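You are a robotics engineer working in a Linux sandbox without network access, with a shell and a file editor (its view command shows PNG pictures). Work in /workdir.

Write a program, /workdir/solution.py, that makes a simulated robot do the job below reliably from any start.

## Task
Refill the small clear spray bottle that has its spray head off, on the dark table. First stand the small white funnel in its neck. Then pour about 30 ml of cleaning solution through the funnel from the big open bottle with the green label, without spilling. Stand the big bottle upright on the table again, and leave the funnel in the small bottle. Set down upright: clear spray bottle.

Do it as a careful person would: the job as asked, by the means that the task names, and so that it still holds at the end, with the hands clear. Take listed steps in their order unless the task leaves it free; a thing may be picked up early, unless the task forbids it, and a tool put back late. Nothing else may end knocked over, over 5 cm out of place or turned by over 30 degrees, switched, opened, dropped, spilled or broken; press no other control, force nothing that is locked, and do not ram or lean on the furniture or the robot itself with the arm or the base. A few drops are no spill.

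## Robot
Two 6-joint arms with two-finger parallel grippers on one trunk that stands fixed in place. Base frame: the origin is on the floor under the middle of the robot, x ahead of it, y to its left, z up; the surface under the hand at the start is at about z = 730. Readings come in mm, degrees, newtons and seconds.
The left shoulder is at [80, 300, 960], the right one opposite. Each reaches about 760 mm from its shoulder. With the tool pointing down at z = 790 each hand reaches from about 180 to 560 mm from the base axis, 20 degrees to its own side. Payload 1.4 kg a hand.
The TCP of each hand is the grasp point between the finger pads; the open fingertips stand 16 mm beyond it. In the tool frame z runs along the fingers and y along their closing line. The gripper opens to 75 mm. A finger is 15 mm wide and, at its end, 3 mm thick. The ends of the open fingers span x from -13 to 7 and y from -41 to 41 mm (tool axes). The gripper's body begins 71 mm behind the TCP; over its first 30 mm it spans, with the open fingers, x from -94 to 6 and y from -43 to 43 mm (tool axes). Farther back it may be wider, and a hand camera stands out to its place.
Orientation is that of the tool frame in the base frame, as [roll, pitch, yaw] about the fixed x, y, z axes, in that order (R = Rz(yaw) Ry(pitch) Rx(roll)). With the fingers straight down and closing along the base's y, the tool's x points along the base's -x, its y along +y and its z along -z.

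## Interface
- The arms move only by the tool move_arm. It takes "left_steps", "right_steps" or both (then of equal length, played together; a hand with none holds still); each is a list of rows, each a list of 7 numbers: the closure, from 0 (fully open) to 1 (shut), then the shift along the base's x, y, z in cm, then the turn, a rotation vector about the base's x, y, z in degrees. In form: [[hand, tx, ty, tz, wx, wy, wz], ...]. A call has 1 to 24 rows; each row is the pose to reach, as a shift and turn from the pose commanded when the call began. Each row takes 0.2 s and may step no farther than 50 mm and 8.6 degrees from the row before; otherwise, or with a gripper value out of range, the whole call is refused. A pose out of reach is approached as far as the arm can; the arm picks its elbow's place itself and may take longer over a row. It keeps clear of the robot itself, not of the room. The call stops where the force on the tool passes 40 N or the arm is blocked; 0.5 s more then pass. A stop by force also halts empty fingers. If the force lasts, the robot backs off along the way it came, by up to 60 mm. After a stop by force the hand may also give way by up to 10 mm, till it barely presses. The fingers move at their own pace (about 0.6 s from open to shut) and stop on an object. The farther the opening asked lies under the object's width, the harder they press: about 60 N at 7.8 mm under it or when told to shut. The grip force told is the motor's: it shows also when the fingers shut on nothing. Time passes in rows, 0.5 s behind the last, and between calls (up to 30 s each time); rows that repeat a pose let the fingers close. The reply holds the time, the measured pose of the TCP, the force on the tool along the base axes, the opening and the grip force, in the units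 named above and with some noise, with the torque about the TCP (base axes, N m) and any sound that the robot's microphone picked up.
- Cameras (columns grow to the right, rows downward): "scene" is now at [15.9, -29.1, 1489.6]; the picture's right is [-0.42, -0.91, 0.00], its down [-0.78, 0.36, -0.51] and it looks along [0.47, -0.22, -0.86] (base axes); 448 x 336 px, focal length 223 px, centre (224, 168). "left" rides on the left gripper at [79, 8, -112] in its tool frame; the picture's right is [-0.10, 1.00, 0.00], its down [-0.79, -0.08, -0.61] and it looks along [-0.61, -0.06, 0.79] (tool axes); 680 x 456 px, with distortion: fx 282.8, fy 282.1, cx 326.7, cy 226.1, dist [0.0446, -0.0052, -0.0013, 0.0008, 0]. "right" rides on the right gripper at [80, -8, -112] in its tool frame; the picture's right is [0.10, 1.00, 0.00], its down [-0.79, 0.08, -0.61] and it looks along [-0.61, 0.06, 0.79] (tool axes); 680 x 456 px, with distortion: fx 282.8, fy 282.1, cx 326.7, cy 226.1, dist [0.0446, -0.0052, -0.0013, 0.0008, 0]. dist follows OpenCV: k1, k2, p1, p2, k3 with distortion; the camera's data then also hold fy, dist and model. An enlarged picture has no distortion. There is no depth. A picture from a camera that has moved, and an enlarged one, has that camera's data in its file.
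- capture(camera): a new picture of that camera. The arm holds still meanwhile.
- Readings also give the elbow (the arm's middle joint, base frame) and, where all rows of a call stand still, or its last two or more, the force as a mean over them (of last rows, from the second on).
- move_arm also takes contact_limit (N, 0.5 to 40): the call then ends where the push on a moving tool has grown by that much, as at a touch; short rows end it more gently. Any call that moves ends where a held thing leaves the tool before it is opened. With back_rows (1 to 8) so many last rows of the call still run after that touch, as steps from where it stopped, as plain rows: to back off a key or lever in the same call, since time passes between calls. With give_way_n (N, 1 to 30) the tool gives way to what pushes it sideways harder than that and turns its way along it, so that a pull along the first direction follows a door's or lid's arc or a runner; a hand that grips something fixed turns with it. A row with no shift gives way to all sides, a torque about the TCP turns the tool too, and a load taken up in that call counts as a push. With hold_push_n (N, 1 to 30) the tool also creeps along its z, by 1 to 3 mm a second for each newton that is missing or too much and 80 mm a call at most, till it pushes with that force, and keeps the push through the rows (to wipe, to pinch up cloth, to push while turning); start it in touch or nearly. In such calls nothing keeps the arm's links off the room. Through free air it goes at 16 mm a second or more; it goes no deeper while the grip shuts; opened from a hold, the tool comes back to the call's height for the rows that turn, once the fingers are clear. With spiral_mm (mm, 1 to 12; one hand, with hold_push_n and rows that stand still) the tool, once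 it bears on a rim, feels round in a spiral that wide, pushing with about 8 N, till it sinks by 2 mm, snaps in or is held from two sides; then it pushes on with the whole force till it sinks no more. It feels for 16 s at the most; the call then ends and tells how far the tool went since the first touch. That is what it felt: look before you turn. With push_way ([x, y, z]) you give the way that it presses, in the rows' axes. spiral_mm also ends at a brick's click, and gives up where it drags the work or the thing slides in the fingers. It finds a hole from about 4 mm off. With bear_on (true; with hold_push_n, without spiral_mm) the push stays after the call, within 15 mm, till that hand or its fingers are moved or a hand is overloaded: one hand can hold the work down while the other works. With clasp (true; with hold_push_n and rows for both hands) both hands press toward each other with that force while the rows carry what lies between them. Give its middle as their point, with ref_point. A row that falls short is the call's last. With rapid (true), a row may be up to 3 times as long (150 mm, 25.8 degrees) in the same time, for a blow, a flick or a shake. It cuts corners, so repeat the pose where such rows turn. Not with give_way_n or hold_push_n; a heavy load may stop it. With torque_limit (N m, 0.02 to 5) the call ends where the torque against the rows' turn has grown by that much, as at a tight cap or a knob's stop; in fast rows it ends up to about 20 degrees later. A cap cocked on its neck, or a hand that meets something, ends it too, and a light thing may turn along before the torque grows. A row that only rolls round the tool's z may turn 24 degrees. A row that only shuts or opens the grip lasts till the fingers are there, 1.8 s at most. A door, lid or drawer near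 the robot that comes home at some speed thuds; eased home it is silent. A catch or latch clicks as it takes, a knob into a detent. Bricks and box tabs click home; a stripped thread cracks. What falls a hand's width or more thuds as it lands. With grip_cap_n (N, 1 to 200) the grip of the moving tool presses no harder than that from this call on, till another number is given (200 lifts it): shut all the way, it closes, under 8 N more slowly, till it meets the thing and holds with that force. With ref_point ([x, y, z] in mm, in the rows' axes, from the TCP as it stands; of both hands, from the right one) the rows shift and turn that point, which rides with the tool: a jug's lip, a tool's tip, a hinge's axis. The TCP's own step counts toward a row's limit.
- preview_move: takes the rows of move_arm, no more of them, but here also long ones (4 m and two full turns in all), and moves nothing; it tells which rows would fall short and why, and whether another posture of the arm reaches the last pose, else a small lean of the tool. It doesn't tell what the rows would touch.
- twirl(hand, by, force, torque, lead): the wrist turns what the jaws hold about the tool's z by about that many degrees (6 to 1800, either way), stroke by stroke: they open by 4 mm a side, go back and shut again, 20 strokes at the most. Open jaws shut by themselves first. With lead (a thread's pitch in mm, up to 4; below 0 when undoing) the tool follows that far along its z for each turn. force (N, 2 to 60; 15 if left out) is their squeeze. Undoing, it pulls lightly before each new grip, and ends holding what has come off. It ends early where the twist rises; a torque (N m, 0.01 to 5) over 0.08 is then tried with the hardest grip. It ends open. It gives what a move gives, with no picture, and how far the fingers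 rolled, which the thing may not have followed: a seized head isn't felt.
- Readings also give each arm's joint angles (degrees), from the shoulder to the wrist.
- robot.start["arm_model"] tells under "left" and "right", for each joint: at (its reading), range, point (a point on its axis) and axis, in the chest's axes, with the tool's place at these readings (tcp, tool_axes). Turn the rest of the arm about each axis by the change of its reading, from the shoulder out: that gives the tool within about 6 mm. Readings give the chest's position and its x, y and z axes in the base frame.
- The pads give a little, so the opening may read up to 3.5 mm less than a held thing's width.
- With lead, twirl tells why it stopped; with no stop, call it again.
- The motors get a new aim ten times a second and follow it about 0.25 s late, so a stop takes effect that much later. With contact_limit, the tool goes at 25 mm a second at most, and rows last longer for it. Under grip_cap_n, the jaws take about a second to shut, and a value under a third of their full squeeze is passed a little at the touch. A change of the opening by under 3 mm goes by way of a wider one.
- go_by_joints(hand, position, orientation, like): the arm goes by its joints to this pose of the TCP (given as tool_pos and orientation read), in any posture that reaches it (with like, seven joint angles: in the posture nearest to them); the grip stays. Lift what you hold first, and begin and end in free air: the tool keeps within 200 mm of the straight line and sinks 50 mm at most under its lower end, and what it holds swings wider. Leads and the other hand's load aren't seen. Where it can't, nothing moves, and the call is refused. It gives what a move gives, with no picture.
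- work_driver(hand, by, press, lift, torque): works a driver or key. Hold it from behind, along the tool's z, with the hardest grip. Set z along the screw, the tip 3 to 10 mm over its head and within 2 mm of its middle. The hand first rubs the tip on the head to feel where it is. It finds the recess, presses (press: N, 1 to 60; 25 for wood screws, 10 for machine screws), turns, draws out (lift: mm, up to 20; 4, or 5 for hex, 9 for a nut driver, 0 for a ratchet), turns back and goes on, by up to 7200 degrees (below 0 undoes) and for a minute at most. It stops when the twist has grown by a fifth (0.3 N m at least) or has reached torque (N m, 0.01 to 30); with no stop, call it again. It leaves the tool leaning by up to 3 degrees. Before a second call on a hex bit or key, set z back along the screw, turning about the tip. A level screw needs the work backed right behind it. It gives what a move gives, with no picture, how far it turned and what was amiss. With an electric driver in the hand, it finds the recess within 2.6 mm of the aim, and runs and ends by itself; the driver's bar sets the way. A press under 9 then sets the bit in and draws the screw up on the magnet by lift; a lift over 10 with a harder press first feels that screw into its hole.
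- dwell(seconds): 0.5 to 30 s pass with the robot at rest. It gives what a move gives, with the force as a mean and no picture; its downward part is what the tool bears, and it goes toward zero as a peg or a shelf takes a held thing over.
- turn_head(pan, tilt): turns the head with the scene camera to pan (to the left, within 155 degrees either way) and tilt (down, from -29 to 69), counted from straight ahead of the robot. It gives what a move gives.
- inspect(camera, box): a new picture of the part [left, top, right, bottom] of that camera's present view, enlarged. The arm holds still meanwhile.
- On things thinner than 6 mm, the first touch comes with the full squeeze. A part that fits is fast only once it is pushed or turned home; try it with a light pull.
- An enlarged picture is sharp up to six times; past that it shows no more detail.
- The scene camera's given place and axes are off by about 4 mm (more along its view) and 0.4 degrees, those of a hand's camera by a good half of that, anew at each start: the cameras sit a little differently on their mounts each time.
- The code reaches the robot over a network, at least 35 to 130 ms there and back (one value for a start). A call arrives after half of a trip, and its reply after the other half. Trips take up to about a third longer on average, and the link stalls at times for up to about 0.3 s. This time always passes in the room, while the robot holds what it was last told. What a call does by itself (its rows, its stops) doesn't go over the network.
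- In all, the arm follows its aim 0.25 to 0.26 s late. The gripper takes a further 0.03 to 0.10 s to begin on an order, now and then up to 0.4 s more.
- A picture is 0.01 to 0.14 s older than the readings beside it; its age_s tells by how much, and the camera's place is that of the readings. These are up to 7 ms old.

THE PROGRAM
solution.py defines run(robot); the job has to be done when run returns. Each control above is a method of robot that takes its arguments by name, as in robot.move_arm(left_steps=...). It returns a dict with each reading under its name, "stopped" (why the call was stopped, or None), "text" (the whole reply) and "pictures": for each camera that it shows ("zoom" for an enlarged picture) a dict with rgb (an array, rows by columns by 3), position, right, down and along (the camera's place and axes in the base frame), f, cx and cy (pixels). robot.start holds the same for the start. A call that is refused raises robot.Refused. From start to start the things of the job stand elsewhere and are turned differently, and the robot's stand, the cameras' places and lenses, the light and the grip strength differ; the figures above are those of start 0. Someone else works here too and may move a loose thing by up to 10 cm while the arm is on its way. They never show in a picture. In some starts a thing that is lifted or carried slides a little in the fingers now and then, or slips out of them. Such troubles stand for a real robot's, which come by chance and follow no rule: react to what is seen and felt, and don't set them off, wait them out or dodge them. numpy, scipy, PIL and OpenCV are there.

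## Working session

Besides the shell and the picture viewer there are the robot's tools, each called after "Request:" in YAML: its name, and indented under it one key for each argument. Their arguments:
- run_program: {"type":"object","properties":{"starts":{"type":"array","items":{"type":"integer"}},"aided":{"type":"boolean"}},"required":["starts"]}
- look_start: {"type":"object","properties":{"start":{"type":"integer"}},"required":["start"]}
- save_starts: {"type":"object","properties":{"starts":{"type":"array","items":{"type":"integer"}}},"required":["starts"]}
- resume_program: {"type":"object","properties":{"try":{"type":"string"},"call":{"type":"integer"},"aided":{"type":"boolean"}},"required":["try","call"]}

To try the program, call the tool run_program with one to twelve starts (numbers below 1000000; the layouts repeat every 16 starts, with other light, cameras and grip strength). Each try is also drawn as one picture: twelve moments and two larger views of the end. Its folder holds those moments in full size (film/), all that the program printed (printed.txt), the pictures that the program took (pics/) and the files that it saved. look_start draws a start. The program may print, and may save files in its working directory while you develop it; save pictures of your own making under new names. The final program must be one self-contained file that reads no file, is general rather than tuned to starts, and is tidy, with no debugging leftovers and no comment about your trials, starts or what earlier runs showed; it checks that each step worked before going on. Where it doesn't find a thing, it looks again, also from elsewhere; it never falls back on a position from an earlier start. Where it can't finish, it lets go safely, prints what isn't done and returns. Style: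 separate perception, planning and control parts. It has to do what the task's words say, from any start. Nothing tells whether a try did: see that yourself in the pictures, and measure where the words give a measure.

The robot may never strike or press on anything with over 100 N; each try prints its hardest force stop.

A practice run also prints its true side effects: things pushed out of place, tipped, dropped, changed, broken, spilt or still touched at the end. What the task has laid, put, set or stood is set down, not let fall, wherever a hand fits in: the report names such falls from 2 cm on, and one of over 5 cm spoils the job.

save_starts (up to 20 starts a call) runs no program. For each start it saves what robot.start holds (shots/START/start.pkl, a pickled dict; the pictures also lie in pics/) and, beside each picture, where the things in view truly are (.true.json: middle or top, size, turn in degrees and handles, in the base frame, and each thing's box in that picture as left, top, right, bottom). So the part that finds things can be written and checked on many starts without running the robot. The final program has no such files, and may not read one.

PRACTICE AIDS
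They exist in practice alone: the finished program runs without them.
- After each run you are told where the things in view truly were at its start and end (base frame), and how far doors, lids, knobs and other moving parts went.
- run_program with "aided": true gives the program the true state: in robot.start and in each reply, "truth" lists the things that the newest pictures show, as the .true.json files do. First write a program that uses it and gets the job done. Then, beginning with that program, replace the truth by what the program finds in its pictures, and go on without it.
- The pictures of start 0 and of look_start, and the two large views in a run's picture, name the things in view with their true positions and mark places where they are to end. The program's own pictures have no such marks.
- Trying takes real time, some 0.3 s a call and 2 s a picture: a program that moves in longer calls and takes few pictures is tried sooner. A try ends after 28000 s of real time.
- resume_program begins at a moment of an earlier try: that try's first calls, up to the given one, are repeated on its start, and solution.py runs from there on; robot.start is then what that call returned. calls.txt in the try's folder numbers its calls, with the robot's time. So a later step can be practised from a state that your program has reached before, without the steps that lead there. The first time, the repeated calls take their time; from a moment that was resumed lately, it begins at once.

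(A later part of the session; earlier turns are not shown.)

```bash
cd /workdir && cat src/g_job.py
```

```text
# ======================================================================================
# The job
# ======================================================================================

WANTED_ML, ENOUGH_ML = 30.0, 26.0
FLOW = 3.0  # ml a second; a thinner stream may run down the bottle's outside
AFTERFLOW = 1.4  # seconds for which the stream goes on after the last look
FUNNEL_FORCE, BIG_FORCE = 12.0, 50.0
BIG_WEIGHT = 2.4
ATTEMPTS = 12


def millilitres(level):
    """What the spray bottle holds at a level."""
    return max(0.72 * (level - 3.0), 0.0)


class Job:
    def __init__(self, robot):
        self.robot, self.rig = robot, Rig(robot)
        self.hands = self.rig.hands
        self.scene = self.room = None
        self.shunned = ()
        self.doubt = 38.0  # how far the head and a hand may disagree on a place
        self.poured = 0.0

    # ---- Looking round and getting about ----

    def raise_hands(self):
        for hand in self.hands.values():
            if hand.pose.p[2] < TABLE_Z + 220:
                hand.go(hand.pose.shifted(50 * UP), 150, learn=False)
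            hand.follow(joint_line(hand.joints, park_posture(hand.arm))[1:], learn=False)

    def survey(self):
        """Finds the things of the job with the head's camera, turning the head if some are missing."""
        held = {hand.load.shape for hand in self.hands.values() if hand.load}
        shapes = (SMALL, BIG) if FUNNEL in held else (FUNNEL, SMALL, READY, BIG)
        for pan, tilt in ((0, 69), (-30, 60), (30, 60), (0, 50)):
            overview = self.rig.turn_head(pan, tilt)
            table = table_outline(overview) if self.scene is None else self.scene.table
            corners = np.array([[x, y, z] for x in (150, 850) for y in (-450, 450) for z in (TABLE_Z, TABLE_Z + 160)])
            self.scene = read_scene(self.rig.head.panorama(corners, overview), table, shapes)
            if self.room is None:
                self.room = room_border(table, np.vstack([self.body(hand) for hand in self.hands.values()]))
            found = {shape for shape, _ in self.scene.things} | held
            if BIG in found and (READY in found or {FUNNEL, SMALL} <= found):
                return
        raise Trouble("the funnel or a bottle can't be seen")

    def holder(self):
        return next((hand for hand in self.hands.values() if hand.load), None)

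    def body(self, hand):
        return hand.arm.body(hand.joints, hand_balls(hand.opening))

    def space(self, hand):
        space = Space(hand.arm, self.scene, self.room, self.body(self.rig.other(hand)), hand_balls(hand.opening), shunned=self.shunned)
        if hand.load is None:
            return space
        return replace(space, scene=self.scene.without(hand.load.shape), held=thing_balls(hand.load.shape, hand.load.held))

    def plan(self, planner):
        return planner({side: self.space(hand) for side, hand in self.hands.items()},
                       {side: hand.camera.mount.p for side, hand in self.hands.items()})

    def travel(self, hand, posture):
        level_axis = hand.load.held.axis if hand.load and hand.load.shape is BIG else None
        path = route(self.space(hand), hand.joints, posture, level_axis)
        if path is None:
            raise Trouble(f"the {hand.side} arm has no clear way")
        hand.follow(path[1:], 150 if level_axis is None else 100, learn=False)

    def parked(self, hand):
        return np.abs(hand.joints - park_posture(hand.arm)).max() < 4

    def calibrate(self, hand):
        for pitch in (33, 20):
            if not hand.camera.calibrated:
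                self.travel(hand, park_posture(hand.arm, pitch))
                hand.camera.calibrate()

    def sight(self, hand, shape, guess, reach):
        """Looks at a thing with a hand's camera. One that has been moved calls for a new plan."""
        place = hand.camera.sight(shape, guess, reach)
        if np.linalg.norm(place.foot[:2] - self.scene.place_of(shape).foot[:2]) > self.doubt:
            self.doubt += 8
            raise Trouble(f"the {shape.name} seems to have been moved")
        return place

    # ---- Taking and letting go ----

    def approach(self, hand, shape, pick, steps, within):
        """Brings the open fingers round a thing, going on to the next step only when in line with it."""
        self.calibrate(hand)
        self.travel(hand, pick.posture)
        place, stage = self.sight(hand, shape, self.scene.place_of(shape), 40), 0
        for count in range(len(steps) + 6):
            hand.go(pick.how.pose(place, *steps[stage]), 70, learn=count > 0)
            place = self.sight(hand, shape, place, 10)
            miss = np.abs(hand.pose.into(pick.how.pose(place, *steps[stage]).p))
            if stage + 1 == len(steps) and np.all(miss < np.array(within) * max(1 + 0.3 * (count - len(steps)), 1)):
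                return place
            if stage + 1 < len(steps) and miss[1] < (9 if stage == 0 else 3.5) and miss.max() < 20:
                stage += 1
        raise Trouble(f"the fingers can't be brought round the {shape.name}")

    def grasp(self, hand, shape, place, force, above):
        hand.set_opening(2 * shape.radius + 5, 2, force)
        hand.set_opening(2 * shape.radius - 14, 6)
        hand.load = Load(shape, place.into(hand.pose), place, above)
        hand.check_load(strict=shape is FUNNEL)

    def release(self, hand):
        width, hand.load = 2 * hand.load.shape.radius, None
        hand.set_opening(min(width + 16, FULL_OPENING), 5)

    def draw_back(self, hand):
        space = self.space(hand)
        if hand.pose.p[2] < TABLE_Z + 190 and space.gap(hand.joints[None])[0] < 40:
            hand.go(way_out(space, hand.pose) or hand.pose, 50, learn=False)

    def put_back(self, hand):
        load = hand.load
        while load.way_back:
            hand.go(load.way_back[-1], 60, learn=False)
            load.way_back = load.way_back[:-1]
        if np.linalg.norm(hand.load_place().foot - load.origin.foot) > 45:
            self.travel(hand, load.above)
        self.set_down(hand)

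    def set_down(self, hand):
        """Sets the held thing down on its origin and lets go."""
        load = hand.load
        for gap in (40, 10, -1):
            if gap < 0 or hand.check_load(strict=False).foot[2] > load.origin.foot[2] + gap:
                hand.go(hand.pose_for(Place(load.origin.foot + gap * UP, load.origin.axis)), 60 if gap > 0 else 20)
        load.weight = 0.0
        hand.go(hand.pose.shifted(-2 * UP), 20, learn=False)
        self.release(hand)

    def clear_hands(self):
        """Stands the big bottle back if it is held, and takes both hands out of the head's view."""
        for hand in sorted(self.hands.values(), key=lambda hand: (hand.load is None, hand.pose.p[2])):
            if hand.load and not hand.holds():
                print(f"The {hand.load.shape.name} has slipped out of the fingers.")
                hand.load = None
            if hand.load and hand.load.shape is BIG:
                self.put_back(hand)
            if hand.load is None and hand.opening < FULL_OPENING - 3:
                hand.set_opening(FULL_OPENING)
            if not self.parked(hand):
                self.draw_back(hand)
                self.travel(hand, park_posture(hand.arm))

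    # ---- The funnel ----

    def seat_funnel(self):
        hand = self.holder()
        if hand is None:
            plan = self.plan(plan_seating)
            if plan is None:
                return self.shift_funnel()
            hand = self.take_funnel(*plan[:2])
        seatings = plan_funnel_seating(self.space(hand), hand.camera.mount.p, hand.load.held)
        if not seatings:
            self.put_back(hand)
            raise Trouble("this grip can't bring the funnel to the spray bottle")
        self.travel(hand, seatings[0].posture)
        self.insert_funnel(hand)
        self.scene = self.scene.without(FUNNEL, SMALL).including(READY, self.scene.place_of(SMALL))
        self.release(hand)

    def shift_funnel(self):
        plan = self.plan(plan_funnel_shift)
        if plan is None:
            raise Trouble("no hand can bring the funnel to the spray bottle")
        hand, move = self.take_funnel(*plan[:2]), plan[2]
        hand.load.origin, hand.load.above = moved(hand.load.origin, *move.how), move.posture
        self.scene = self.scene.including(FUNNEL, moved(self.scene.place_of(FUNNEL), *move.how))
        self.put_back(hand)

    def take_funnel(self, side, pick):
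        hand = self.hands[side]
        funnel = self.approach(hand, FUNNEL, pick, FUNNEL_APPROACH[1:], (2.5, 1.0, 2.5))
        self.grasp(hand, FUNNEL, funnel, FUNNEL_FORCE, pick.posture)
        hand.go(hand.pose.shifted(20 * UP), 40, learn=False)
        hand.go(pick.how.pose(funnel, 50, 35), 90, learn=False)
        return hand

    def funnel_and_bottle(self, hand, small, reach):
        """The places of the held funnel and of the spray bottle below it, from one picture."""
        view = hand.camera.zoom(np.vstack([FUNNEL.surface(hand.load_place()), SMALL.surface(small)]), 0.8 * reach + 3)
        funnel = hand.check_load(view, strict=reach > 20)
        FUNNEL.hide(view, funnel)
        sighting = locate(view, SMALL, small, reach)
        if not sighting.good:
            raise Trouble("the spray bottle isn't where it was")
        return funnel, sighting.place

    def insert_funnel(self, hand):
        """Lowers the held funnel's spout into the neck."""
        funnel, small = self.funnel_and_bottle(hand, self.scene.place_of(SMALL), 40)
        for _ in range(3):
            for gap in (22, 8, 5, 5, 5, 5):
                hand.go(hand.pose_for(Place(small.at(SMALL.height + gap), small.axis)), 50)
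                funnel, small = self.funnel_and_bottle(hand, small, 8)
                if gap < 10 and np.linalg.norm(np.cross(funnel.foot - small.foot, small.axis)) < 0.9:
                    break
            for height in (SMALL.height - 9, SEAT + 3):
                hand.go(hand.pose_for(Place(small.at(height), small.axis)), 25, learn=False)
                funnel, small = self.funnel_and_bottle(hand, small, 6)
                tip = upright_frame(small).into(funnel.foot)
                if tip[2] > SMALL.height - 4 or np.linalg.norm(tip[:2]) > 5:
                    break
            if tip[2] < SEAT + 10 and np.linalg.norm(tip[:2]) < 5:
                return
            hand.go(hand.pose.shifted((SMALL.height + 15 - tip[2]) * small.axis), 40, learn=False)
            funnel, small = self.funnel_and_bottle(hand, small, 12)
        raise Trouble("the funnel won't go into the neck")

    # ---- The pour ----

    def fill(self):
        plan = self.plan(plan_filling)
        if plan is None:
            raise Trouble("no hand can pour from the solution bottle")
        side, pick, pour, lookout = plan
        hand = self.hands[side]
        watcher = self.rig.other(hand)
        self.calibrate(hand)
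        self.travel(watcher, lookout.posture)
        watched = watcher.camera.sight(READY, self.scene.place_of(READY), 40)
        self.take_big(hand, pick)
        rim = self.bring_to_funnel(hand, pour)
        self.pour(hand, pour.how, rim, self.gauge(watcher, watched))
        self.put_back(hand)

    def take_big(self, hand, pick):
        big = self.approach(hand, BIG, pick, BIG_APPROACH, (4.0, 1.5, 3.0))
        self.grasp(hand, BIG, big, BIG_FORCE, pick.last_posture)
        hand.load.weight = BIG_WEIGHT
        for step, speed in zip(BIG_LIFT, (30, 70, 90)):
            hand.go(pick.how.pose(big, *step), speed)
        hand.check_load(strict=False)

    def bring_to_funnel(self, hand, pour):
        """Brings the bottle's lip over the funnel. Returns the funnel's rim as this hand finds it."""
        self.travel(hand, pour.posture)
        load, ready, reach = hand.load, self.scene.place_of(READY), 40
        for _ in range(3):
            big = hand.check_load()
            view = hand.camera.zoom(READY.surface(ready), 0.8 * reach + 3)
            BIG.hide(view, big, 2.0)
            sighting = locate(view, READY, ready, reach)
            if not sighting.good:
                raise Trouble("the spray bottle isn't where it was")
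            ready, reach = sighting.place, 10
            bottle, funnel = fit_apart(view, ready)
            rim = Pose(funnel.place.at(READY.height), upright_frame(bottle.place).R)
            peek = pour.how.peek(load.held, rim)
            if np.linalg.norm(peek.p - hand.pose.p) < 6:
                break
            hand.go(peek, 50)
        rim = rim.shifted(hand.drift(pour.how.pose(load.held, rim, 80), rim.R[:, 2]))
        for pose in pour.how.entry(load.held, rim):
            load.way_back += (hand.pose,)
            hand.go(pose, 60)
        hand.check_load(strict=False)
        return rim

    def gauge(self, watcher, watched):
        """A function that measures the spray bottle's content, which has to stand where it was watched."""
        ready = watcher.camera.sight(READY, watched, 10)
        if np.linalg.norm(ready.at(64) - watched.at(64)) > 6:
            raise Trouble("the spray bottle has been moved")
        points = np.vstack([READY.surface(ready), ready.at(165)])
        first = watcher.camera.zoom(points, 8)
        gauge = Gauge(first, fit_apart(first, ready)[0].place)
        return lambda: millilitres(gauge.level(watcher.camera.zoom(points, 8)))

    def pour(self, hand, pour, rim, content):
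        """Tips the bottle little by little, and back when the level and its rise tell that it is enough."""
        tilt = 70.0
        for _ in range(3):
            marks = [(self.rig.time, self.poured)]
            while tilt < 92:
                (then, before), (now, amount) = marks[max(len(marks) - 3, 0)], marks[-1]
                rate = (amount - before) / max(now - then, 0.5)
                if amount + AFTERFLOW * rate >= WANTED_ML:
                    break
                tilt += np.clip(0.3 + 0.2 * (FLOW - rate), 0, 0.7) if amount > marks[0][1] else 1.0
                hand.go(pour.pose(hand.load.held, rim, tilt), 30, learn=tilt < 76)
                self.poured = max(self.poured, content())
                marks.append((self.rig.time, self.poured))
            hand.go(pour.pose(hand.load.held, rim, tilt - 9), 150, learn=False)
            self.rig.wait(3.0)
            self.poured = content() or self.poured
            if self.poured >= ENOUGH_ML:
                return
            tilt -= 3.0
        raise Trouble("too little runs out of the solution bottle")

    # ---- The whole ----

    def undone(self):
        """What is still to be done, as far as is known."""
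        seated = self.scene is not None and self.scene.place_of(READY) is not None
        standing_up = self.scene is not None and self.scene.place_of(BIG) is not None and self.holder() is None
        checks = ((seated, "the funnel isn't seen in the spray bottle"),
                  (self.poured >= ENOUGH_ML, f"only {self.poured:.0f} ml have been poured"),
                  (standing_up, "the solution bottle isn't seen standing free on the table"))
        return [text for done, text in checks if not done]

    def next_step(self):
        """Looks round and does the next thing. Returns whether all is done."""
        if self.room is None:
            self.raise_hands()
        else:
            self.clear_hands()
        self.survey()
        if self.scene.place_of(READY) is None:
            self.seat_funnel()
        elif self.poured < ENOUGH_ML:
            self.fill()
        else:
            return True
        return False

    def let_go(self):
        hand = self.holder()
        if hand and hand.holds():
            self.put_back(hand)
        if self.room is not None:
            self.clear_hands()
        return True

    def persist(self, action, attempts):
        """Repeats an action till it tells that it is through. Returns whether it got there."""
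        for _ in range(attempts):
            try:
                if action():
                    return True
            except (Trouble, self.robot.Refused) as trouble:
                print(f"Trouble: {trouble}.")
                self.shunned += tuple(hand.pose for hand in self.hands.values())
        return False


def run(robot):
    job = Job(robot)
    if job.persist(job.next_step, ATTEMPTS):
        print(f"Done: the funnel stands in the spray bottle, which holds about {job.poured:.0f} ml.")
    else:
        job.persist(job.let_go, 3)
        print(f"Not done: {'; '.join(job.undone()) or 'the end could not be checked'}.")
```

```bash
cd /workdir && cat src/a_head.py src/b_fit.py
```

```text
"""Stand the funnel in the open spray bottle and pour 30 ml of solution through it.

Units are millimetres and degrees; places are in the robot's base frame.
The file has four parts: perception, planning, control and the job itself.
"""
from dataclasses import dataclass, replace

import cv2
import numpy as np
from scipy import ndimage
from scipy.spatial import cKDTree
from scipy.spatial.transform import Rotation

TABLE_Z = 730.0
UP = np.array([0.0, 0.0, 1.0])


def unit(v):
    v = np.asarray(v, float)
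    return v / np.maximum(np.linalg.norm(v, axis=-1, keepdims=True), 1e-9)


def turn(vector):
    """Rotation matrix of a rotation vector."""
    return Rotation.from_rotvec(np.asarray(vector, float), degrees=True).as_matrix()


def turn_vector(matrix):
    return Rotation.from_matrix(matrix).as_rotvec(degrees=True)


def turn_between(a, b):
    """Rotation vector of the shortest turn that takes direction a to direction b."""
    return unit(np.cross(a, b)) * angle_between(a, b)


def angle_between(a, b):
    return float(np.degrees(np.arctan2(np.linalg.norm(np.cross(a, b)), np.dot(a, b))))


def heading(yaw):
    return np.array([np.cos(np.radians(yaw)), np.sin(np.radians(yaw)), 0.0])


def yaw_of(v):
    return float(np.degrees(np.arctan2(v[1], v[0])))


def across(axis):
    """Two unit vectors square to an axis and to each other."""
    first = unit(np.cross(axis, np.eye(3)[np.argmin(np.abs(axis))]))
    return first, np.cross(axis, first)


@dataclass
class Pose:
    """A rigid frame: its origin and its axes (columns)."""
    p: np.ndarray
    R: np.ndarray

    def out(self, local):
        return np.asarray(local, float) @ self.R.T + self.p

    def into(self, point):
        return (np.asarray(point, float) - self.p) @ self.R

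    def shifted(self, shift):
        return Pose(self.p + shift, self.R)

    def turned(self, vector, about):
        R = turn(vector)
        return Pose(about + R @ (self.p - about), R @ self.R)

    def near(self, other, distance, angle):
        return np.linalg.norm(self.p - other.p) < distance and np.linalg.norm(turn_vector(self.R @ other.R.T)) < angle

    def toward(self, other, part):
        return Pose(self.p + part * (other.p - self.p), turn(part * turn_vector(other.R @ self.R.T)) @ self.R)


@dataclass
class Place:
    """Where a round thing is: the middle of its foot and the way of its axis."""
    foot: np.ndarray
    axis: np.ndarray

    def at(self, height):
        return self.foot + height * self.axis

    @property
    def upright(self):
        return self.axis[2] > 0.9

    def out_of(self, frame):
        return Place(frame.out(self.foot), frame.R @ self.axis)

    def into(self, frame):
        return Place(frame.into(self.foot), self.axis @ frame.R)


def standing(xy):
    return Place(np.array([xy[0], xy[1], TABLE_Z]), UP)


def tool_axes(yaw, pitch):
    """Axes of a tool that heads along yaw and points down by pitch, its fingers level."""
    return turn([0, 0, yaw]) @ turn([0, pitch - 90, 0]) @ np.diag([-1.0, 1.0, -1.0])


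# ======================================================================================
# Perception
# ======================================================================================

class View:
    """An enlarged (and so undistorted) picture with its camera."""

    def __init__(self, picture):
        self.rgb = np.asarray(picture["rgb"], np.float32)
        self.size = self.rgb.shape[1::-1]
        axes = np.array([picture["right"], picture["down"], picture["along"]], float).T
        self.frame = Pose(np.array(picture["position"], float), Rotation.from_matrix(axes).as_matrix())
        self.f = float(picture["f"])
        self.centre = np.array([picture["cx"], picture["cy"]], float) - 0.5
        self.hidden = np.zeros(self.rgb.shape[:2], np.uint8)
        self._tones = {}

    def project(self, points):
        local = self.frame.into(points)
        return self.centre + self.f * local[..., :2] / np.maximum(local[..., 2:], 1.0)

    def ray(self, pixels):
        flat = (np.asarray(pixels, float) - self.centre) / self.f
        return unit(np.concatenate([flat, np.ones_like(flat[..., :1])], -1) @ self.frame.R.T)

    def on_level(self, pixels, z):
        ray = self.ray(pixels)
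        return self.frame.p + ray * ((z - self.frame.p[2]) / np.minimum(ray[..., 2:], -1e-3))

    def scale(self, point):
        """Pixels to the millimetre at a point."""
        return self.f / max(self.frame.into(point)[2], 1.0)

    def hide(self, points, margin=0.0):
        """Marks the hull of some points as covered by something else."""
        local = self.frame.into(points)
        points = points[local[:, 2] > 15]
        if len(points) > 2:
            hull = cv2.convexHull(np.clip(self.project(points), -2e4, 2e4).astype(np.int32))
            cv2.fillConvexPoly(self.hidden, hull, 1)
            width = int(2 * margin * self.scale(points.mean(0)))
            if width > 0:
                cv2.polylines(self.hidden, [hull], True, 1, width)

    def hide_balls(self, centres, radii):
        for centre, radius in zip(centres, radii):
            way = centre - self.frame.p
            if self.frame.into(centre)[2] > radius + 15:
                self.hide(circle(centre, unit(way), radius, 16))

    def sees(self, pixels, border=2):
        inside = np.all((pixels >= border) & (pixels <= np.array(self.size) - 1 - border), -1)
        return inside & (sample(self.hidden, pixels, cv2.INTER_NEAREST) == 0)

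    def tones(self, blur):
        """Log brightness and the green-to-red tint, in which the table is lowest."""
        if blur not in self._tones:
            logs = np.log(cv2.GaussianBlur(self.rgb, (0, 0), blur) + 12)
            self._tones[blur] = np.dstack([logs @ np.float32([0.25, 0.65, 0.1]), logs[..., 1] - logs[..., 0]])
        return self._tones[blur]


def joined(tiles, overview):
    """One view from rows of views that lie edge to edge, each brought to the overview's exposure."""
    def exposed(tile):
        low, high = np.round(overview.project(tile.frame.p + tile.ray([(0, 0), tile.size]) * 1000)).astype(int).clip(0)
        return tile.rgb * np.median(overview.rgb[low[1]:high[1], low[0]:high[0]] + 1, (0, 1)) / np.median(tile.rgb + 1, (0, 1))

    view = tiles[0][0]
    view.rgb = np.vstack([np.hstack([exposed(tile) for tile in row]) for row in tiles]).astype(np.float32)
    view.size, view.hidden = view.rgb.shape[1::-1], np.zeros(view.rgb.shape[:2], np.uint8)
    return view


def sample(image, pixels, method=cv2.INTER_LINEAR):
    """Values of an image at an array of pixel places."""
    flat = np.asarray(pixels, np.float32).reshape(-1, 2)
    padded = np.pad(flat, ((0, 1024 - len(flat) % 1024), (0, 0))).reshape(-1, 1024, 2)
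    values = cv2.remap(image, padded, None, method, borderMode=cv2.BORDER_REPLICATE)
    return values.reshape(-1, *image.shape[2:])[:len(flat)].reshape(np.shape(pixels)[:-1] + image.shape[2:])


def circle(centre, axis, radius, count):
    first, second = across(axis)
    angles = np.linspace(0, 2 * np.pi, count, endpoint=False)[:, None]
    return centre + radius * (np.cos(angles) * first + np.sin(angles) * second)


def bottle_profile(radius, heel, shoulder, neck_radius, neck_foot):
    """(radius, height) along a bottle's body: round heel, straight wall, round shoulder."""
    angles = np.radians(np.linspace(0, 90, 9))
    foot = np.c_[radius - heel + heel * np.sin(angles), heel - heel * np.cos(angles)][::2]
    top = np.c_[neck_radius + (radius - neck_radius) * np.cos(angles), shoulder + (neck_foot - shoulder) * np.sin(angles)]
    return np.vstack([foot, top])


class Shape:
    """A round thing as convex parts from its foot up; seen from above, a part hides those below it.

    A part is a profile of (radius, height) and the rings that show on it.
    A ring with a radius below zero is lighter outside than inside.
    """

    def __init__(self, name, *parts):
        self.name = name
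        self.parts = [(np.array(profile, float), rings) for profile, rings in parts]
        self.profile = np.vstack([profile for profile, _ in self.parts])
        self.radius, self.height = self.profile.max(0)

    def surface(self, place, profile=None, count=12):
        profile = self.profile if profile is None else np.asarray(profile, float)
        spokes = circle(0, place.axis, 1, count)
        return (place.foot + profile[:, None, :1] * spokes + profile[:, None, 1:] * place.axis).reshape(-1, 3)

    def loop(self, view, place, profile):
        """The closed border of a convex piece in a view, as points and as pixels."""
        points = self.surface(place, profile, 72)
        pixels = view.project(points)
        hull = cv2.convexHull(pixels.astype(np.float32), returnPoints=False)[:, 0]
        return points[np.r_[hull, hull[0]]], pixels[np.r_[hull, hull[0]]]

    def outline(self, view, place, count=160):
        """Points of the edges that the thing shows in a view, with their outward normals there."""
        borders = [self.loop(view, place, profile) for profile, _ in self.parts]
        loops = [(index, None, *border) for index, border in enumerate(borders)]
        loops += [(index, ring, *self.loop(view, place, [ring])) for index, (_, rings) in enumerate(self.parts) for ring in rings]
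        step = sum(np.linalg.norm(np.diff(loop[3], axis=0), axis=1).sum() for loop in loops) / count
        margin = 0.5 * view.scale(place.foot)
        all_points, all_normals = [], []
        for index, ring, points, pixels in loops:
            sides = np.diff(pixels, axis=0)
            run = np.r_[0, np.cumsum(np.linalg.norm(sides, axis=1))]
            marks = np.arange(0, run[-1], max(step, 1e-3))
            side = np.searchsorted(run, marks, "right") - 1
            part = ((marks - run[side]) / np.maximum(run[side + 1] - run[side], 1e-9))[:, None]
            spots = points[side] * (1 - part) + points[side + 1] * part
            normals = unit(sides[side][:, ::-1] * [1, -1]) * (np.sign(ring[0]) if ring else 1)
            keep = np.abs(depth_inside(borders[index][1], view.project(spots))) > (margin if ring else -1)
            for _, border in borders[index + 1:]:
                keep &= depth_inside(border, view.project(spots)) < -margin
            all_points.append(spots[keep])
            all_normals.append(normals[keep])
        return np.vstack(all_points), np.vstack(all_normals)

    def hide(self, view, place, margin=1.0):
        for profile, _ in self.parts:
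            view.hide(self.surface(place, profile, 24), margin)


def depth_inside(border, points):
    """How far flat points lie inside a closed convex border (below zero outside)."""
    normals = unit(np.diff(border, axis=0)[:, ::-1] * [1, -1])
    return np.min(np.sum(border[:-1] * normals, 1) - points @ normals.T, axis=-1)


SEAT = 68.0  # height of the funnel's tip in the spray bottle
SMALL_BODY = (bottle_profile(19.15, 5, 68, 8.7, 80), [(18.2, 1.2), (-14.9, 1.0)])
CONE = np.array([(5.8, 24), (25.7, 53.2), (26.15, 60)])

FUNNEL = Shape("funnel", ([(5.2, 0), (5.8, 24)], []), (CONE, [(26.3, 60)]))
SMALL = Shape("spray bottle", SMALL_BODY, ([(9.9, 80.7), (9.1, 91.5), (8.7, 94)], []))
READY = Shape("spray bottle with the funnel", SMALL_BODY, (CONE + [0, SEAT], [(26.3, 60 + SEAT)]))
READY_BOTTLE, READY_FUNNEL = Shape("bottle's body", READY.parts[0]), Shape("funnel's cone", READY.parts[1])
FILLED_BOTTLE = Shape("filled bottle's body", (SMALL_BODY[0], []))  # liquid hides the rings of the foot
BIG = Shape("solution bottle", (bottle_profile(32, 5.7, 118.2, 10.5, 139.5), []), ([(11.9, 140.5), (11, 153), (10.35, 155.5)], []))
CAPPED = Shape("capped bottle", (bottle_profile(16, 3, 69, 8.5, 78), [(15, 1.5)]), ([(10.5, 80), (10.5, 93), (5.5, 113)], []))


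class Fingertips:
    """The outer edges of both fingers as the hand's own camera sees them, to be fitted like a shape."""

    name, height = "fingertips", 0.0
    EDGE = [(1.7, 16.0), (2.7, 14.6), (3.5, 11.8), (5.0, 3.2), (7.4, -10.0)]

    def __init__(self, tool, opening):
        edge = np.array(self.EDGE)
        marks = np.interp(np.arange(30), [0, 4, 8, 18, 29], np.arange(5))
        y, z = (np.interp(marks, np.arange(5), column) for column in edge.T)
        self.points = np.vstack([tool.out(np.c_[np.full(30, 5.0), side * (opening / 2 + y), z]) for side in (-1, 1)])
        self.place = Place(self.points.mean(0), UP)

    def outline(self, view, place, count=None):
        points = self.points + place.foot - self.place.foot
        edges = view.project(points).reshape(2, -1, 2)
        normals = unit(np.gradient(edges, axis=1)[..., ::-1] * [1, -1])
        inward = np.sign(np.sum(normals[:, -1] * (edges[::-1, -1] - edges[:, -1]), 1))
        return points, (normals * inward[:, None, None]).reshape(-1, 2)


def edge_strength(tones, slope, blur):
    """How much a change of tones, per pixel outward, looks like a thing's border: 0 to 1.

    The things are lighter than the table and darker than the walls.
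    """
    bright, tint = -slope[..., 0] * blur, -slope[..., 1] * blur
    step = np.maximum(bright, -bright * np.clip(2 * tones[..., 0] - 8.9, 0.5, 1.2)) + 1.5 * np.clip(tint, -0.005, 0.03)
    step = np.maximum(step, 0)
    return step ** 2 / (step ** 2 + 0.045 ** 2), step


EDGE_WAYS = np.array([heading(yaw)[:2] for yaw in range(0, 360, 20)], np.float32)
UNSEEN = 0.3


def edge_maps(view, shrink, spread):
    """For each way that a border may face, how much each pixel of a shrunk view looks like one."""
    tones = cv2.resize(view.tones(0.8 / shrink), None, fx=shrink, fy=shrink, interpolation=cv2.INTER_AREA)
    slopes = np.stack(np.gradient(tones, axis=(1, 0)), -1)
    free = cv2.resize(view.hidden, tones.shape[1::-1], interpolation=cv2.INTER_NEAREST) == 0
    maps = [cv2.dilate(edge_strength(tones, slopes @ way, 1.0)[0], np.ones((spread, spread))) for way in EDGE_WAYS]
    return np.where(free, maps, np.float32(UNSEEN))


def search(view, shape, guess, reach, distances=(1.0,)):
    """Slides a thing's outline over a view, up to reach from a guess. Returns the best place."""
    middle = guess.at(shape.height / 2)
    shrink = min(1.0, 1.1 / view.scale(middle))
    span = int(reach * view.scale(middle) * shrink) + 1
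    maps = np.pad(edge_maps(view, shrink, 2), ((0, 0), (2 * span,) * 2, (2 * span,) * 2), constant_values=UNSEEN)
    best = (-1.0, guess)
    for distance in distances:
        place = Place(guess.foot + (distance - 1) * (middle - view.frame.p), guess.axis)
        points, normals = shape.outline(view, place, 110)
        pixels = np.round((view.project(points) + 0.5) * shrink).astype(int) + span
        total = np.zeros((2 * span + 1, 2 * span + 1), np.float32)
        for (u, v), way in zip(pixels, np.argmax(normals @ EDGE_WAYS.T, 1)):
            window = maps[way, max(v, 0):v + 2 * span + 1, max(u, 0):u + 2 * span + 1]
            total += window if window.shape == total.shape and min(u, v) >= 0 else UNSEEN
        v, u = np.unravel_index(np.argmax(total), total.shape)
        if total[v, u] / len(points) > best[0]:
            shift = np.array([u - span, v - span, 0]) / shrink / view.scale(place.at(shape.height / 2))
            best = (total[v, u] / len(points), Place(place.foot + view.frame.R @ shift, guess.axis))
    return best[1]


@dataclass
class Sighting:
    """A fitted place, the share of the outline in sight and the share of that found as edges."""
    place: Place
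    seen: float
    match: float

    @property
    def good(self):
        return self.seen > 0.25 and self.match > 0.5


def locate(view, shape, guess, reach):
    """Finds a thing that lies within reach of a guess and leans a few degrees from it at most."""
    count = int(reach / np.linalg.norm(guess.at(shape.height / 2) - view.frame.p) / 0.035)
    start = search(view, shape, guess, reach, 1 + 0.03 * np.arange(-count, count + 1))
    sightings = [fit(view, shape, start, guess, max(reach / 2, 5), 4, loose) for loose in (2.0, 5.0)]
    return judged(view, shape, max(sightings, key=lambda sighting: sighting.match))


def fit_apart(view, ready):
    """Sightings of the spray bottle and of the funnel, which may lean in its neck, from their common place."""
    hidden, view.hidden = view.hidden, view.hidden.copy()
    funnel = fit(view, READY_FUNNEL, ready, ready, 3, 5, loose=3.0)
    READY_FUNNEL.hide(view, funnel.place)
    bottle = fit(view, READY_BOTTLE, ready, ready, 3, 2, loose=1.5)
    if bottle.match < 0.75:
        bottle = fit(view, FILLED_BOTTLE, ready, ready, 3, 2, loose=1.5)
    view.hidden = hidden
    return bottle, funnel


def judged(view, shape, sighting):
    """A sighting whose match allows for a funnel that leans in the neck."""
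    if shape is not READY:
        return sighting
    return replace(sighting, match=max(sighting.match, np.mean([part.match for part in fit_apart(view, sighting.place)])))


def fit(view, shape, start, prior, shift_sd, tilt_sd, loose=2.5):
    """Moves a thing's outline from start onto the edges of a view, held weakly to a prior place."""
    place = start
    stiffness = 1 / np.r_[np.broadcast_to(shift_sd, 3), np.radians([tilt_sd] * 3)] ** 2
    scale = view.scale(start.at(shape.height / 2))
    seen = match = 0.0
    for width in np.r_[np.geomspace(max(loose * scale, 1.5), 1.0, 9), 0.8, 0.8]:
        points, normals = shape.outline(view, place)
        pixels = view.project(points)
        keep = view.sees(pixels)
        seen = keep.mean()
        if keep.sum() < 15:
            return Sighting(place, seen, 0.0)
        points, normals, pixels = points[keep], normals[keep], pixels[keep]
        offsets, strength = edges_along(view, pixels, normals, width)
        likely = strength * np.exp(-0.5 * (offsets / width) ** 2)
        chosen = np.argmax(likely, 1)[:, None]
        miss = np.take_along_axis(offsets, chosen, 1)[:, 0]
        weight = np.take_along_axis(likely, chosen, 1)[:, 0]
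        match = float(np.mean(np.max(np.minimum(2 * strength, 1) * (np.abs(offsets) < max(1.0, 0.35 * scale)), 1)))
        local = view.frame.into(points)
        pull = np.c_[normals, -np.sum(normals * local[:, :2], 1) / local[:, 2]] * (view.f / local[:, 2:])
        pull = pull @ view.frame.R.T
        middle = place.at(shape.height / 2)
        jacobian = np.c_[pull, np.cross(points - middle, pull)]
        weight = weight / (1.5 * width) ** 2
        back = np.r_[prior.at(shape.height / 2) - middle, np.cross(place.axis, prior.axis)]
        step = np.linalg.solve((jacobian.T * weight) @ jacobian + np.diag(stiffness),
                               jacobian.T @ (weight * miss) + stiffness * back)
        axis = turn(np.degrees(step[3:])) @ place.axis
        place = Place(middle + step[:3] - axis * shape.height / 2, axis)
    return Sighting(place, float(seen), match)


def edges_along(view, pixels, normals, width):
    """Edges on lines through pixels along normals: their offsets and strengths (0 between edges)."""
    blur = 0.8 if width < 3 else 1.6
    steps = np.arange(-np.ceil(2.5 * width) - 2, np.ceil(2.5 * width) + 3)
    sideways = normals[:, ::-1] * [1, -1]
    lines = pixels[:, None] + steps[:, None] * normals[:, None]
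    tones = sum(sample(view.tones(blur), lines + side * sideways[:, None]) for side in (-1.5, 0, 1.5)) / 3
    strength, step = edge_strength(tones, np.gradient(tones, axis=1), blur + 0.4)
    step = step * np.exp(tones[..., 0])
    before, here, after = step[:, :-2], step[:, 1:-1], step[:, 2:]
    peak = (here >= before) & (here > after) & view.sees(lines[:, 1:-1], 0)
    offsets = steps[1:-1] + np.clip(0.5 * (before - after) / np.minimum(before - 2 * here + after, -1e-9), -0.5, 0.5)
    return offsets, strength[:, 1:-1] * peak
```

```bash
cd /workdir && cat src/c_survey.py src/d_kin.py
```

```text
def closed_hull(points):
    hull = cv2.approxPolyDP(cv2.convexHull(np.asarray(points, np.float32)), 6.0, True)
    hull = cv2.convexHull(hull)[:, 0].astype(float)
    return np.vstack([hull, hull[:1]])


def table_outline(overview):
    """The closed border (x, y) of the dark table top as far as it shows."""
    bright = overview.tones(1.0)[..., 0]
    free = overview.hidden == 0
    dark_level, light_level = np.percentile(bright[free], [12, 92])
    dark = ndimage.binary_opening((bright < 0.62 * dark_level + 0.38 * light_level) & free, iterations=3)
    labels, _ = ndimage.label(dark)
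    rows, columns = np.nonzero(labels == 1 + np.argmax(np.bincount(labels[dark], minlength=2)[1:]))
    return closed_hull(overview.on_level(np.c_[columns, rows], TABLE_Z)[:, :2])


def scan_table(view, maps, shape, places, count):
    """The best few places for a thing within 20 mm of some places on the table."""
    steps = np.arange(-20, 20, 2.5)
    shifts = np.stack(np.meshgrid(steps, steps, [0.0]), -1).reshape(-1, 3)
    found = []
    for place in places:
        points, normals = shape.outline(view, place, 80)
        pixels = np.round(view.project(points + shifts[:, None])).astype(int)
        u, v = np.clip(pixels, 0, np.array(view.size) - 1).transpose(2, 0, 1)
        scores = maps[np.argmax(normals @ EDGE_WAYS.T, 1), v, u].mean(1)
        found.append((scores.max(), Place(place.foot + shifts[np.argmax(scores)], place.axis)))
    best = []
    for _, place in sorted(found, key=lambda pair: -pair[0]):
        if len(best) < count and all(np.linalg.norm(place.foot - other.foot) > 15 for other in best):
            best.append(place)
    return best


def lying(xy, yaw):
    """The place of a funnel that lies on its side, its middle over xy and its mouth toward yaw."""
    axis = turn([0, 0, yaw]) @ turn([0, 69.5, 0]) @ UP
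    return Place(np.array([xy[0], xy[1], TABLE_Z + 15.5]) - 30 * axis, axis)


def lying_funnel(view, maps, spots):
    """The best sighting of a funnel on its side near some spots."""
    places = scan_table(view, maps, FUNNEL, [lying(spot, yaw) for spot in spots for yaw in range(0, 360, 20)], 6)
    sightings = [fit(view, FUNNEL, place, place, [5, 5, 2], 8, 3.0) for place in places]
    return max((sighting for sighting in sightings if sighting.seen > 0.45), key=lambda sighting: sighting.match, default=None)


def with_one_funnel(view, trials):
    """Drops the trials that go against the better guess: the funnel stands in the spray bottle, or it doesn't."""
    cones = [fit_apart(view, sighting.place)[1] for shape, sighting in trials if shape is READY and sighting.match > 0.45]
    on_table = max((sighting.match for shape, sighting in trials if shape is FUNNEL), default=0)
    seated = any(cone.good and cone.match > max(on_table, 0.6) for cone in cones)
    return [trial for trial in trials if trial[0] not in ((FUNNEL, SMALL) if seated else (READY,))]


def things_on_table(view, spots, shapes):
    """(shape, place) of what is near some spots. The best matches are taken first and hide what is behind them."""
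    maps = edge_maps(view, 1.0, 3)
    rows, columns = np.nonzero(maps.max(0)[::4, ::4] > 0.75)
    edges = view.on_level(4 * np.c_[columns, rows], TABLE_Z + 40)[:, :2]
    spots = [spot for spot in spots if np.sum(np.linalg.norm(edges - spot, axis=1) < 55) > 3]
    trials = with_one_funnel(view, [
        (shape, fit(view, shape, place, place, [5, 5, 2], 1.0, 2.0)) for shape in shapes
        for place in scan_table(view, maps, shape, map(standing, spots), 6 if shape is CAPPED else 3)])
    if max((sighting.match for shape, sighting in trials if shape is FUNNEL), default=1) < 0.8:
        on_side = lying_funnel(view, maps, spots)
        trials += [(FUNNEL, on_side)] if on_side else []
    things, robot_hides = [], view.hidden
    for shape, first in sorted(trials, key=lambda trial: -trial[1].match * min(trial[1].seen + 0.3, 1)):
        foot, view.hidden = first.place.foot, robot_hides.copy()
        taken = any(np.linalg.norm(place.foot - foot) < 22 or other is shape is not CAPPED for other, place in things)
        if taken or first.match < 0.45:
            continue
        for other, place in things:
            if np.linalg.norm(place.foot - view.frame.p) < np.linalg.norm(foot - view.frame.p):
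                other.hide(view, place, 2.0)
        sighting = judged(view, shape, fit(view, shape, first.place, first.place, [5, 5, 2], 1.0, 1.0))
        if sighting.seen > 0.45 and sighting.match > 0.6:
            things.append((shape, sighting.place))
    for shape, place in things:
        shape.hide(view, place, 2.0)
    return [(shape, standing(place.foot) if place.upright else lying(place.at(30), yaw_of(place.axis))) for shape, place in things]


def litter(view, table):
    """Spots (x, y) where something light or coloured lies on the table."""
    tones = view.tones(1.5)[::3, ::3]
    plain = ndimage.median_filter(tones[::4, ::4], (13, 13, 1))
    odd = tones - cv2.resize(plain, tones.shape[1::-1])
    rows, columns = np.nonzero(((odd[..., 0] > 0.7) | (np.abs(odd[..., 1]) > 0.3)) & (view.hidden[::3, ::3] == 0))
    spots = view.on_level(3 * np.c_[columns, rows], TABLE_Z + 12)[:, :2]
    cells, counts = np.unique(np.round(spots[depth_inside(table, spots) > 12] / 14), axis=0, return_counts=True)
    return 14 * cells[counts > 3]


@dataclass
class Scene:
    """The table's border, what is on it as (shape, place), and spots of low litter."""
    table: np.ndarray
    things: list
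    litter: np.ndarray

    def place_of(self, shape):
        return next((place for other, place in self.things if other is shape), None)

    def without(self, *shapes):
        return Scene(self.table, [thing for thing in self.things if thing[0] not in shapes], self.litter)

    def including(self, shape, place):
        return Scene(self.table, self.without(shape).things + [(shape, place)], self.litter)


def read_scene(view, table, shapes):
    """What a large view shows on the table."""
    spots = np.stack(np.meshgrid(np.arange(130, 950, 40.0), np.arange(-900, 901, 40.0)), -1).reshape(-1, 2)
    in_view = view.sees(view.project(np.c_[spots, np.full(len(spots), TABLE_Z + 40)]))
    things = things_on_table(view, spots[in_view & (depth_inside(table, spots) > -60)], (*shapes, CAPPED))
    return Scene(table, things, litter(view, table))


class Gauge:
    """Reads the level in the spray bottle: the far edge of what has turned yellow since a first view."""

    HEIGHTS = np.arange(-6, 72, 0.25)
    RADIUS = 16.3
    FAINTEST = 0.028  # least change of the green-to-blue tint that counts as liquid

    def __init__(self, view, place):
        away = unit(np.cross(np.cross(place.axis, place.foot - view.frame.p), place.axis))
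        spokes = turn(np.arange(-39, 40, 3)[:, None] * place.axis) @ away
        self.points = place.foot + self.RADIUS * spokes + self.HEIGHTS[:, None, None] * place.axis
        self.first = self.yellow(view)

    def yellow(self, view):
        logs = np.log(sample(cv2.GaussianBlur(view.rgb, (0, 0), 1), view.project(self.points)) + 8)
        return logs[..., 1] - logs[..., 2]

    def level(self, view):
        """The level in mm, or 0 where no new liquid shows."""
        change = np.median(self.yellow(view) - self.first, axis=1)
        gain = np.cumsum(change - self.FAINTEST)
        if gain.max() < 8 * self.FAINTEST:
            return 0.0
        top = np.argmax(gain)
        half = max(0.5 * np.median(change[max(top - 60, 0):top + 1]), self.FAINTEST)
        return float(self.HEIGHTS[np.argmax(np.cumsum(change - half))])


# ======================================================================================
# Planning
# ======================================================================================

JOINTS = [0, 1, 3, 4, 5, 6]
FULL_OPENING = 75.0
LITTER_HEIGHT = 28.0
ROOMY = 28.0  # clearance beyond which more is no better
BEAM = (np.array([-75.0, -415.0, 820.0]), np.array([157.0, 415.0, 892.0]))
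MAST = np.array([[-35.0, 0.0, z, 45.0] for z in range(900, 1500, 60)])

# A finger from its tip to its root: z, lowest x and thickness in the tool frame.
FINGER = np.array([[16, -7, 3], [4, -14, 5], [-10, -28, 8], [-24, -44, 13], [-40, -66, 19], [-54, -97, 24], [-70, -97, 24]], float)
FINGER_EDGE = 6.0


def hand_balls(opening):
    """Balls (x, y, z, radius) that cover the hand in the tool frame, the fingers first."""
    balls = []
    for z, low, thickness in (FINGER[1:] + FINGER[:-1]) / 2:
        radius = max(thickness / 2, 4) + 1.5
        for x in np.linspace(low + radius, FINGER_EDGE - radius, int((FINGER_EDGE - low) / radius / 1.8) + 1):
            balls += [(x, side * (opening + thickness) / 2, z, radius) for side in (-1, 1)]
    balls += [(x, y, -82, 16) for x in (-83, -58, -33, -8) for y in (-30, 0, 30)]
    balls += [(-44, 0, -112, 31), (-44, 0, -140, 31), (-44, 0, -165, 36), (86, 0, -120, 26)]
    balls += [(x, 0, -120, 12) for x in (0, 20, 40, 60)]
    return np.array(balls, float)


def finger_hulls(opening):
    """Convex pieces of the fingers and of the gripper's front, in the tool frame."""
    hulls = [np.array([[x, y, z] for x in (-97, 6) for y in (-62, 62) for z in (-66, -92)], float)]
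    for side in (-1, 1):
        for pair in zip(FINGER, FINGER[1:]):
            hulls.append(np.array([[x, side * (opening / 2 + y), z]
                                   for z, low, thickness in pair for x in (low, FINGER_EDGE) for y in (0, thickness)]))
    return hulls


def thing_balls(shape, place):
    """Balls that cover a round thing."""
    balls = []
    for part, _ in shape.parts:
        low, high = part[0, 1], part[-1, 1]
        for height in np.linspace(low + 4, high - 4, int((high - low) / 18) + 2):
            radius = np.interp(height, part[:, 1], part[:, 0])
            ring = shape.surface(place, [(radius - 5, height)], 8) if radius > 11 else [place.at(height)]
            balls += [(*point, 6 if radius > 11 else radius) for point in ring]
    return np.array(balls)


class Arm:
    """Kinematics of one arm; every method takes many postures at once."""

    def __init__(self, start, side):
        self.side, model = side, start["arm_model"][side]
        chest = Pose(np.array(start["chest position"], float), np.array(start["chest axes"], float).T)
        self.zero = np.array(model["at"], float)[JOINTS]
        self.limits = np.array(model["range"], float)[JOINTS]
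        self.pivots = chest.out(model["point"])[JOINTS]
        self.axes = unit(np.array(model["axis"], float)[JOINTS] @ chest.R.T)
        self.tool = Pose(chest.out(model["tcp"]), Rotation.from_matrix(chest.R @ np.array(model["tool_axes"]).T).as_matrix())
        self.base = self.pivots[0]

    def chain(self, joints):
        """The tool's origins and axes, and each joint's pivot and axis."""
        joints = np.atleast_2d(joints)
        R, shift = np.tile(np.eye(3), (len(joints), 1, 1)), np.zeros((len(joints), 3))
        pivots, axes = [], []
        for pivot, axis, angle in zip(self.pivots, self.axes, (joints - self.zero).T):
            pivots.append(R @ pivot + shift)
            axes.append(R @ axis)
            R = R @ turn(angle[:, None] * axis)
            shift = pivots[-1] - R @ pivot
        return R @ self.tool.p + shift, R @ self.tool.R, np.stack(pivots, 1), np.stack(axes, 1)

    def poses(self, joints):
        return [Pose(p, R) for p, R in zip(*self.chain(joints)[:2])]

    def solve(self, poses, seed=None):
        """Joint angles for poses, and whether each pose is reached."""
        want_p, want_R = np.array([pose.p for pose in poses]), np.array([pose.R for pose in poses])
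        joints = np.tile([0.0, 20.0, 100.0, 20.0, 90.0, 0.0] if seed is None else seed, (len(poses), 1))
        if seed is None:
            way = want_p + want_R @ [-44, 0, -165] - self.base
            joints[:, 0] = np.degrees(np.arctan2(way[:, 1], way[:, 0])) * self.axes[0, 2]
        miss = np.full(len(poses), np.inf)
        for _ in range(30):
            busy = miss > 0.01
            if not busy.any():
                break
            p, R, pivots, axes = self.chain(joints[busy])
            error = np.c_[want_p[busy] - p, 200 * np.radians(turn_vector(want_R[busy] @ R.transpose(0, 2, 1)))]
            miss[busy] = np.linalg.norm(error, axis=1)
            slopes = np.concatenate([np.cross(axes, p[:, None] - pivots), 200 * axes], 2)
            step = np.degrees(np.linalg.solve(slopes @ slopes.transpose(0, 2, 1) + 25 * np.eye(6), slopes @ error[..., None])[..., 0])
            step /= np.maximum(np.abs(step).max(1, keepdims=True) / 25, 1)
            joints[busy] = np.clip(joints[busy] + step, *self.limits.T)
        return joints, miss < 0.5

    def leeway(self, joints):
        """Degrees left to the nearest joint limit, stretched elbow or straight wrist."""
        limits = self.limits + [[0, 0], [0, 0], [22, 0], [0, 0], [15, -15], [0, 0]]
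        return np.minimum(joints - limits[:, 0], limits[:, 1] - joints).min(-1)

    def balls(self, joints, tool_balls):
        """Centres and radii of balls that cover the hand, what it holds and the arm's links."""
        p, R, pivots, axes = self.chain(joints)
        wrist = p + R @ [-44, 0, -165]
        outward = unit(np.cross(axes[:, 3], pivots[:, 3] - wrist))
        outward *= np.sign(np.sum(outward * (pivots[:, 4] - wrist), 1))[:, None]
        links = [wrist + 35 * outward, wrist + 65 * outward]
        links += [pivots[:, 3] + part * (pivots[:, 2] - pivots[:, 3]) for part in np.linspace(0, 1, 6)]
        links += [pivots[:, 2] + part * (pivots[:, 1] - pivots[:, 2]) for part in (0.2, 0.4, 0.6)]
        centres = np.concatenate([p[:, None] + tool_balls[:, :3] @ R.transpose(0, 2, 1), np.stack(links, 1)], 1)
        return centres, np.r_[tool_balls[:, 3], 38, 38, 40, 38, 38, 38, 42, 48, 42, 36, 36]

    def body(self, joints, tool_balls):
        """The balls (x, y, z, radius) of all the postures together, without the small ones."""
        centres, radii = self.balls(joints, tool_balls[(tool_balls[:, 3] > 10) | (tool_balls[:, 2] > 0)])
        return np.c_[centres.reshape(-1, 3), np.tile(radii, len(centres))]

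    def gap_to_upper_arm(self, joints, points):
        pivots = self.chain(joints)[2]
        shoulder, bone = pivots[:, None, 1], pivots[:, None, 2] - pivots[:, None, 1]
        part = np.clip(np.sum((points - shoulder) * bone, -1) / np.sum(bone ** 2, -1), 0, 1)
        return np.minimum(np.linalg.norm(points - shoulder - part[..., None] * bone, axis=-1) - 40,
                          np.linalg.norm(points - self.base, axis=-1) - 65)


def room_border(table, robot_balls):
    """Where walls can't be: over the table, a little round it, and where the robot already is."""
    ring = circle(0, UP, 1, 12)[:, :2]
    beam = [(x, y) for x in (BEAM[0][0], BEAM[1][0]) for y in (BEAM[0][1], BEAM[1][1])]
    robot = robot_balls[:, None, :2] + (robot_balls[:, None, 3:] + 40) * ring
    return closed_hull(np.vstack([(table[:, None] + 70 * ring).reshape(-1, 2), beam, robot.reshape(-1, 2)]))


def gap_to_cylinder(side, over):
    return np.hypot(np.maximum(side, 0), np.maximum(over, 0)) + np.minimum(np.maximum(side, over), 0)


def gap_to_things(things, points):
    gap = np.full(points.shape[:-1], 999.0)
    for shape, place in things:
        side = np.linalg.norm(points[..., :2] - place.at(shape.height / 2)[:2], axis=-1) - shape.radius * (1 if place.upright else 1.5)
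        gap = np.minimum(gap, gap_to_cylinder(side, points[..., 2] - place.foot[2] - shape.height))
    return gap


def gap_to_balls(balls, points):
    squares = np.sum(points ** 2, -1)[..., None] - 2 * points @ balls[:, :3].T + np.sum(balls[:, :3] ** 2, 1)
    return (np.sqrt(np.maximum(squares, 0)) - balls[:, 3]).min(-1)


@dataclass
class Space:
    """One arm, the balls that ride on its tool, and all that it has to keep clear of.

    The held thing may meet the table and the thing named as target.
    Shunned poses are those in which something has gone wrong.
    """
    arm: Arm
    scene: Scene
    room: np.ndarray
    other_arm: np.ndarray
    hand: np.ndarray
    held: np.ndarray = None
    target: Shape = None
    shunned: tuple = ()

    def gap_to_surroundings(self, scene, points):
        gap = np.linalg.norm(np.maximum(np.maximum(BEAM[0] - points, points - BEAM[1]), 0), axis=-1)
        gap = np.minimum(gap, np.minimum(depth_inside(self.room, points[..., :2]), gap_to_things(scene.things, points)))
        gap = np.minimum(gap, gap_to_balls(np.vstack([MAST, self.other_arm + [0, 0, 0, 10]]), points))
        low = points[..., 2] < TABLE_Z + 110
        if low.any() and len(scene.litter):
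            side = cKDTree(scene.litter).query(points[low][:, :2])[0] - 8
            gap[low] = np.minimum(gap[low], gap_to_cylinder(side, points[low][:, 2] - TABLE_Z - LITTER_HEIGHT))
        return gap

    def gap(self, joints):
        """The least clearance in each posture."""
        held = np.zeros((0, 4)) if self.held is None else self.held
        centres, radii = self.arm.balls(joints, np.vstack([held, self.hand]))
        load, links = centres[:, :len(held)], centres[:, len(held):]
        gaps = np.c_[self.gap_to_surroundings(self.scene.without(self.target), load),
                     np.minimum(self.gap_to_surroundings(self.scene, links), links[..., 2] - TABLE_Z)]
        riders = len(held) + len(self.hand)
        gaps[:, :riders] = np.minimum(gaps[:, :riders], self.arm.gap_to_upper_arm(joints, centres[:, :riders]))
        return (gaps - radii).min(1)

    def rate(self, courses):
        """For each course of poses its least clearance, or less where a joint is near its end; and the postures."""
        if not courses:
            return [], []
        joints, reached = self.arm.solve([pose for course in courses for pose in course])
        room = np.where(reached, 2.5 * self.arm.leeway(joints), -99).reshape(len(courses), -1).min(1)
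        joints = joints.reshape(len(courses), -1, 6)
        for index in np.flatnonzero(room > 0):
            room[index] = min(room[index], self.gap(joints[index]).min())
            if any(pose.near(other, 60, 20) for other in self.shunned for pose in courses[index]):
                room[index] = min(room[index], np.clip(room[index], 15, ROOMY) - 8)
        return room, joints


def straight(arm, poses, seed=None, step=15.0):
    """Joint angles along straight lines through poses, or None where the arm can't follow them."""
    dense = [poses[0]]
    for first, second in zip(poses, poses[1:]):
        length = max(np.linalg.norm(second.p - first.p), 3 * np.linalg.norm(turn_vector(second.R @ first.R.T)))
        dense += [first.toward(second, part) for part in np.linspace(0, 1, int(length / step) + 2)[1:]]
    joints, reached = arm.solve(dense, seed)
    return joints if reached.all() and np.abs(np.diff(joints, axis=0)).max() < 25 else None


def joint_line(first, second):
    return np.linspace(first, second, int(np.abs(second - first).max() / 2.5) + 2)
```

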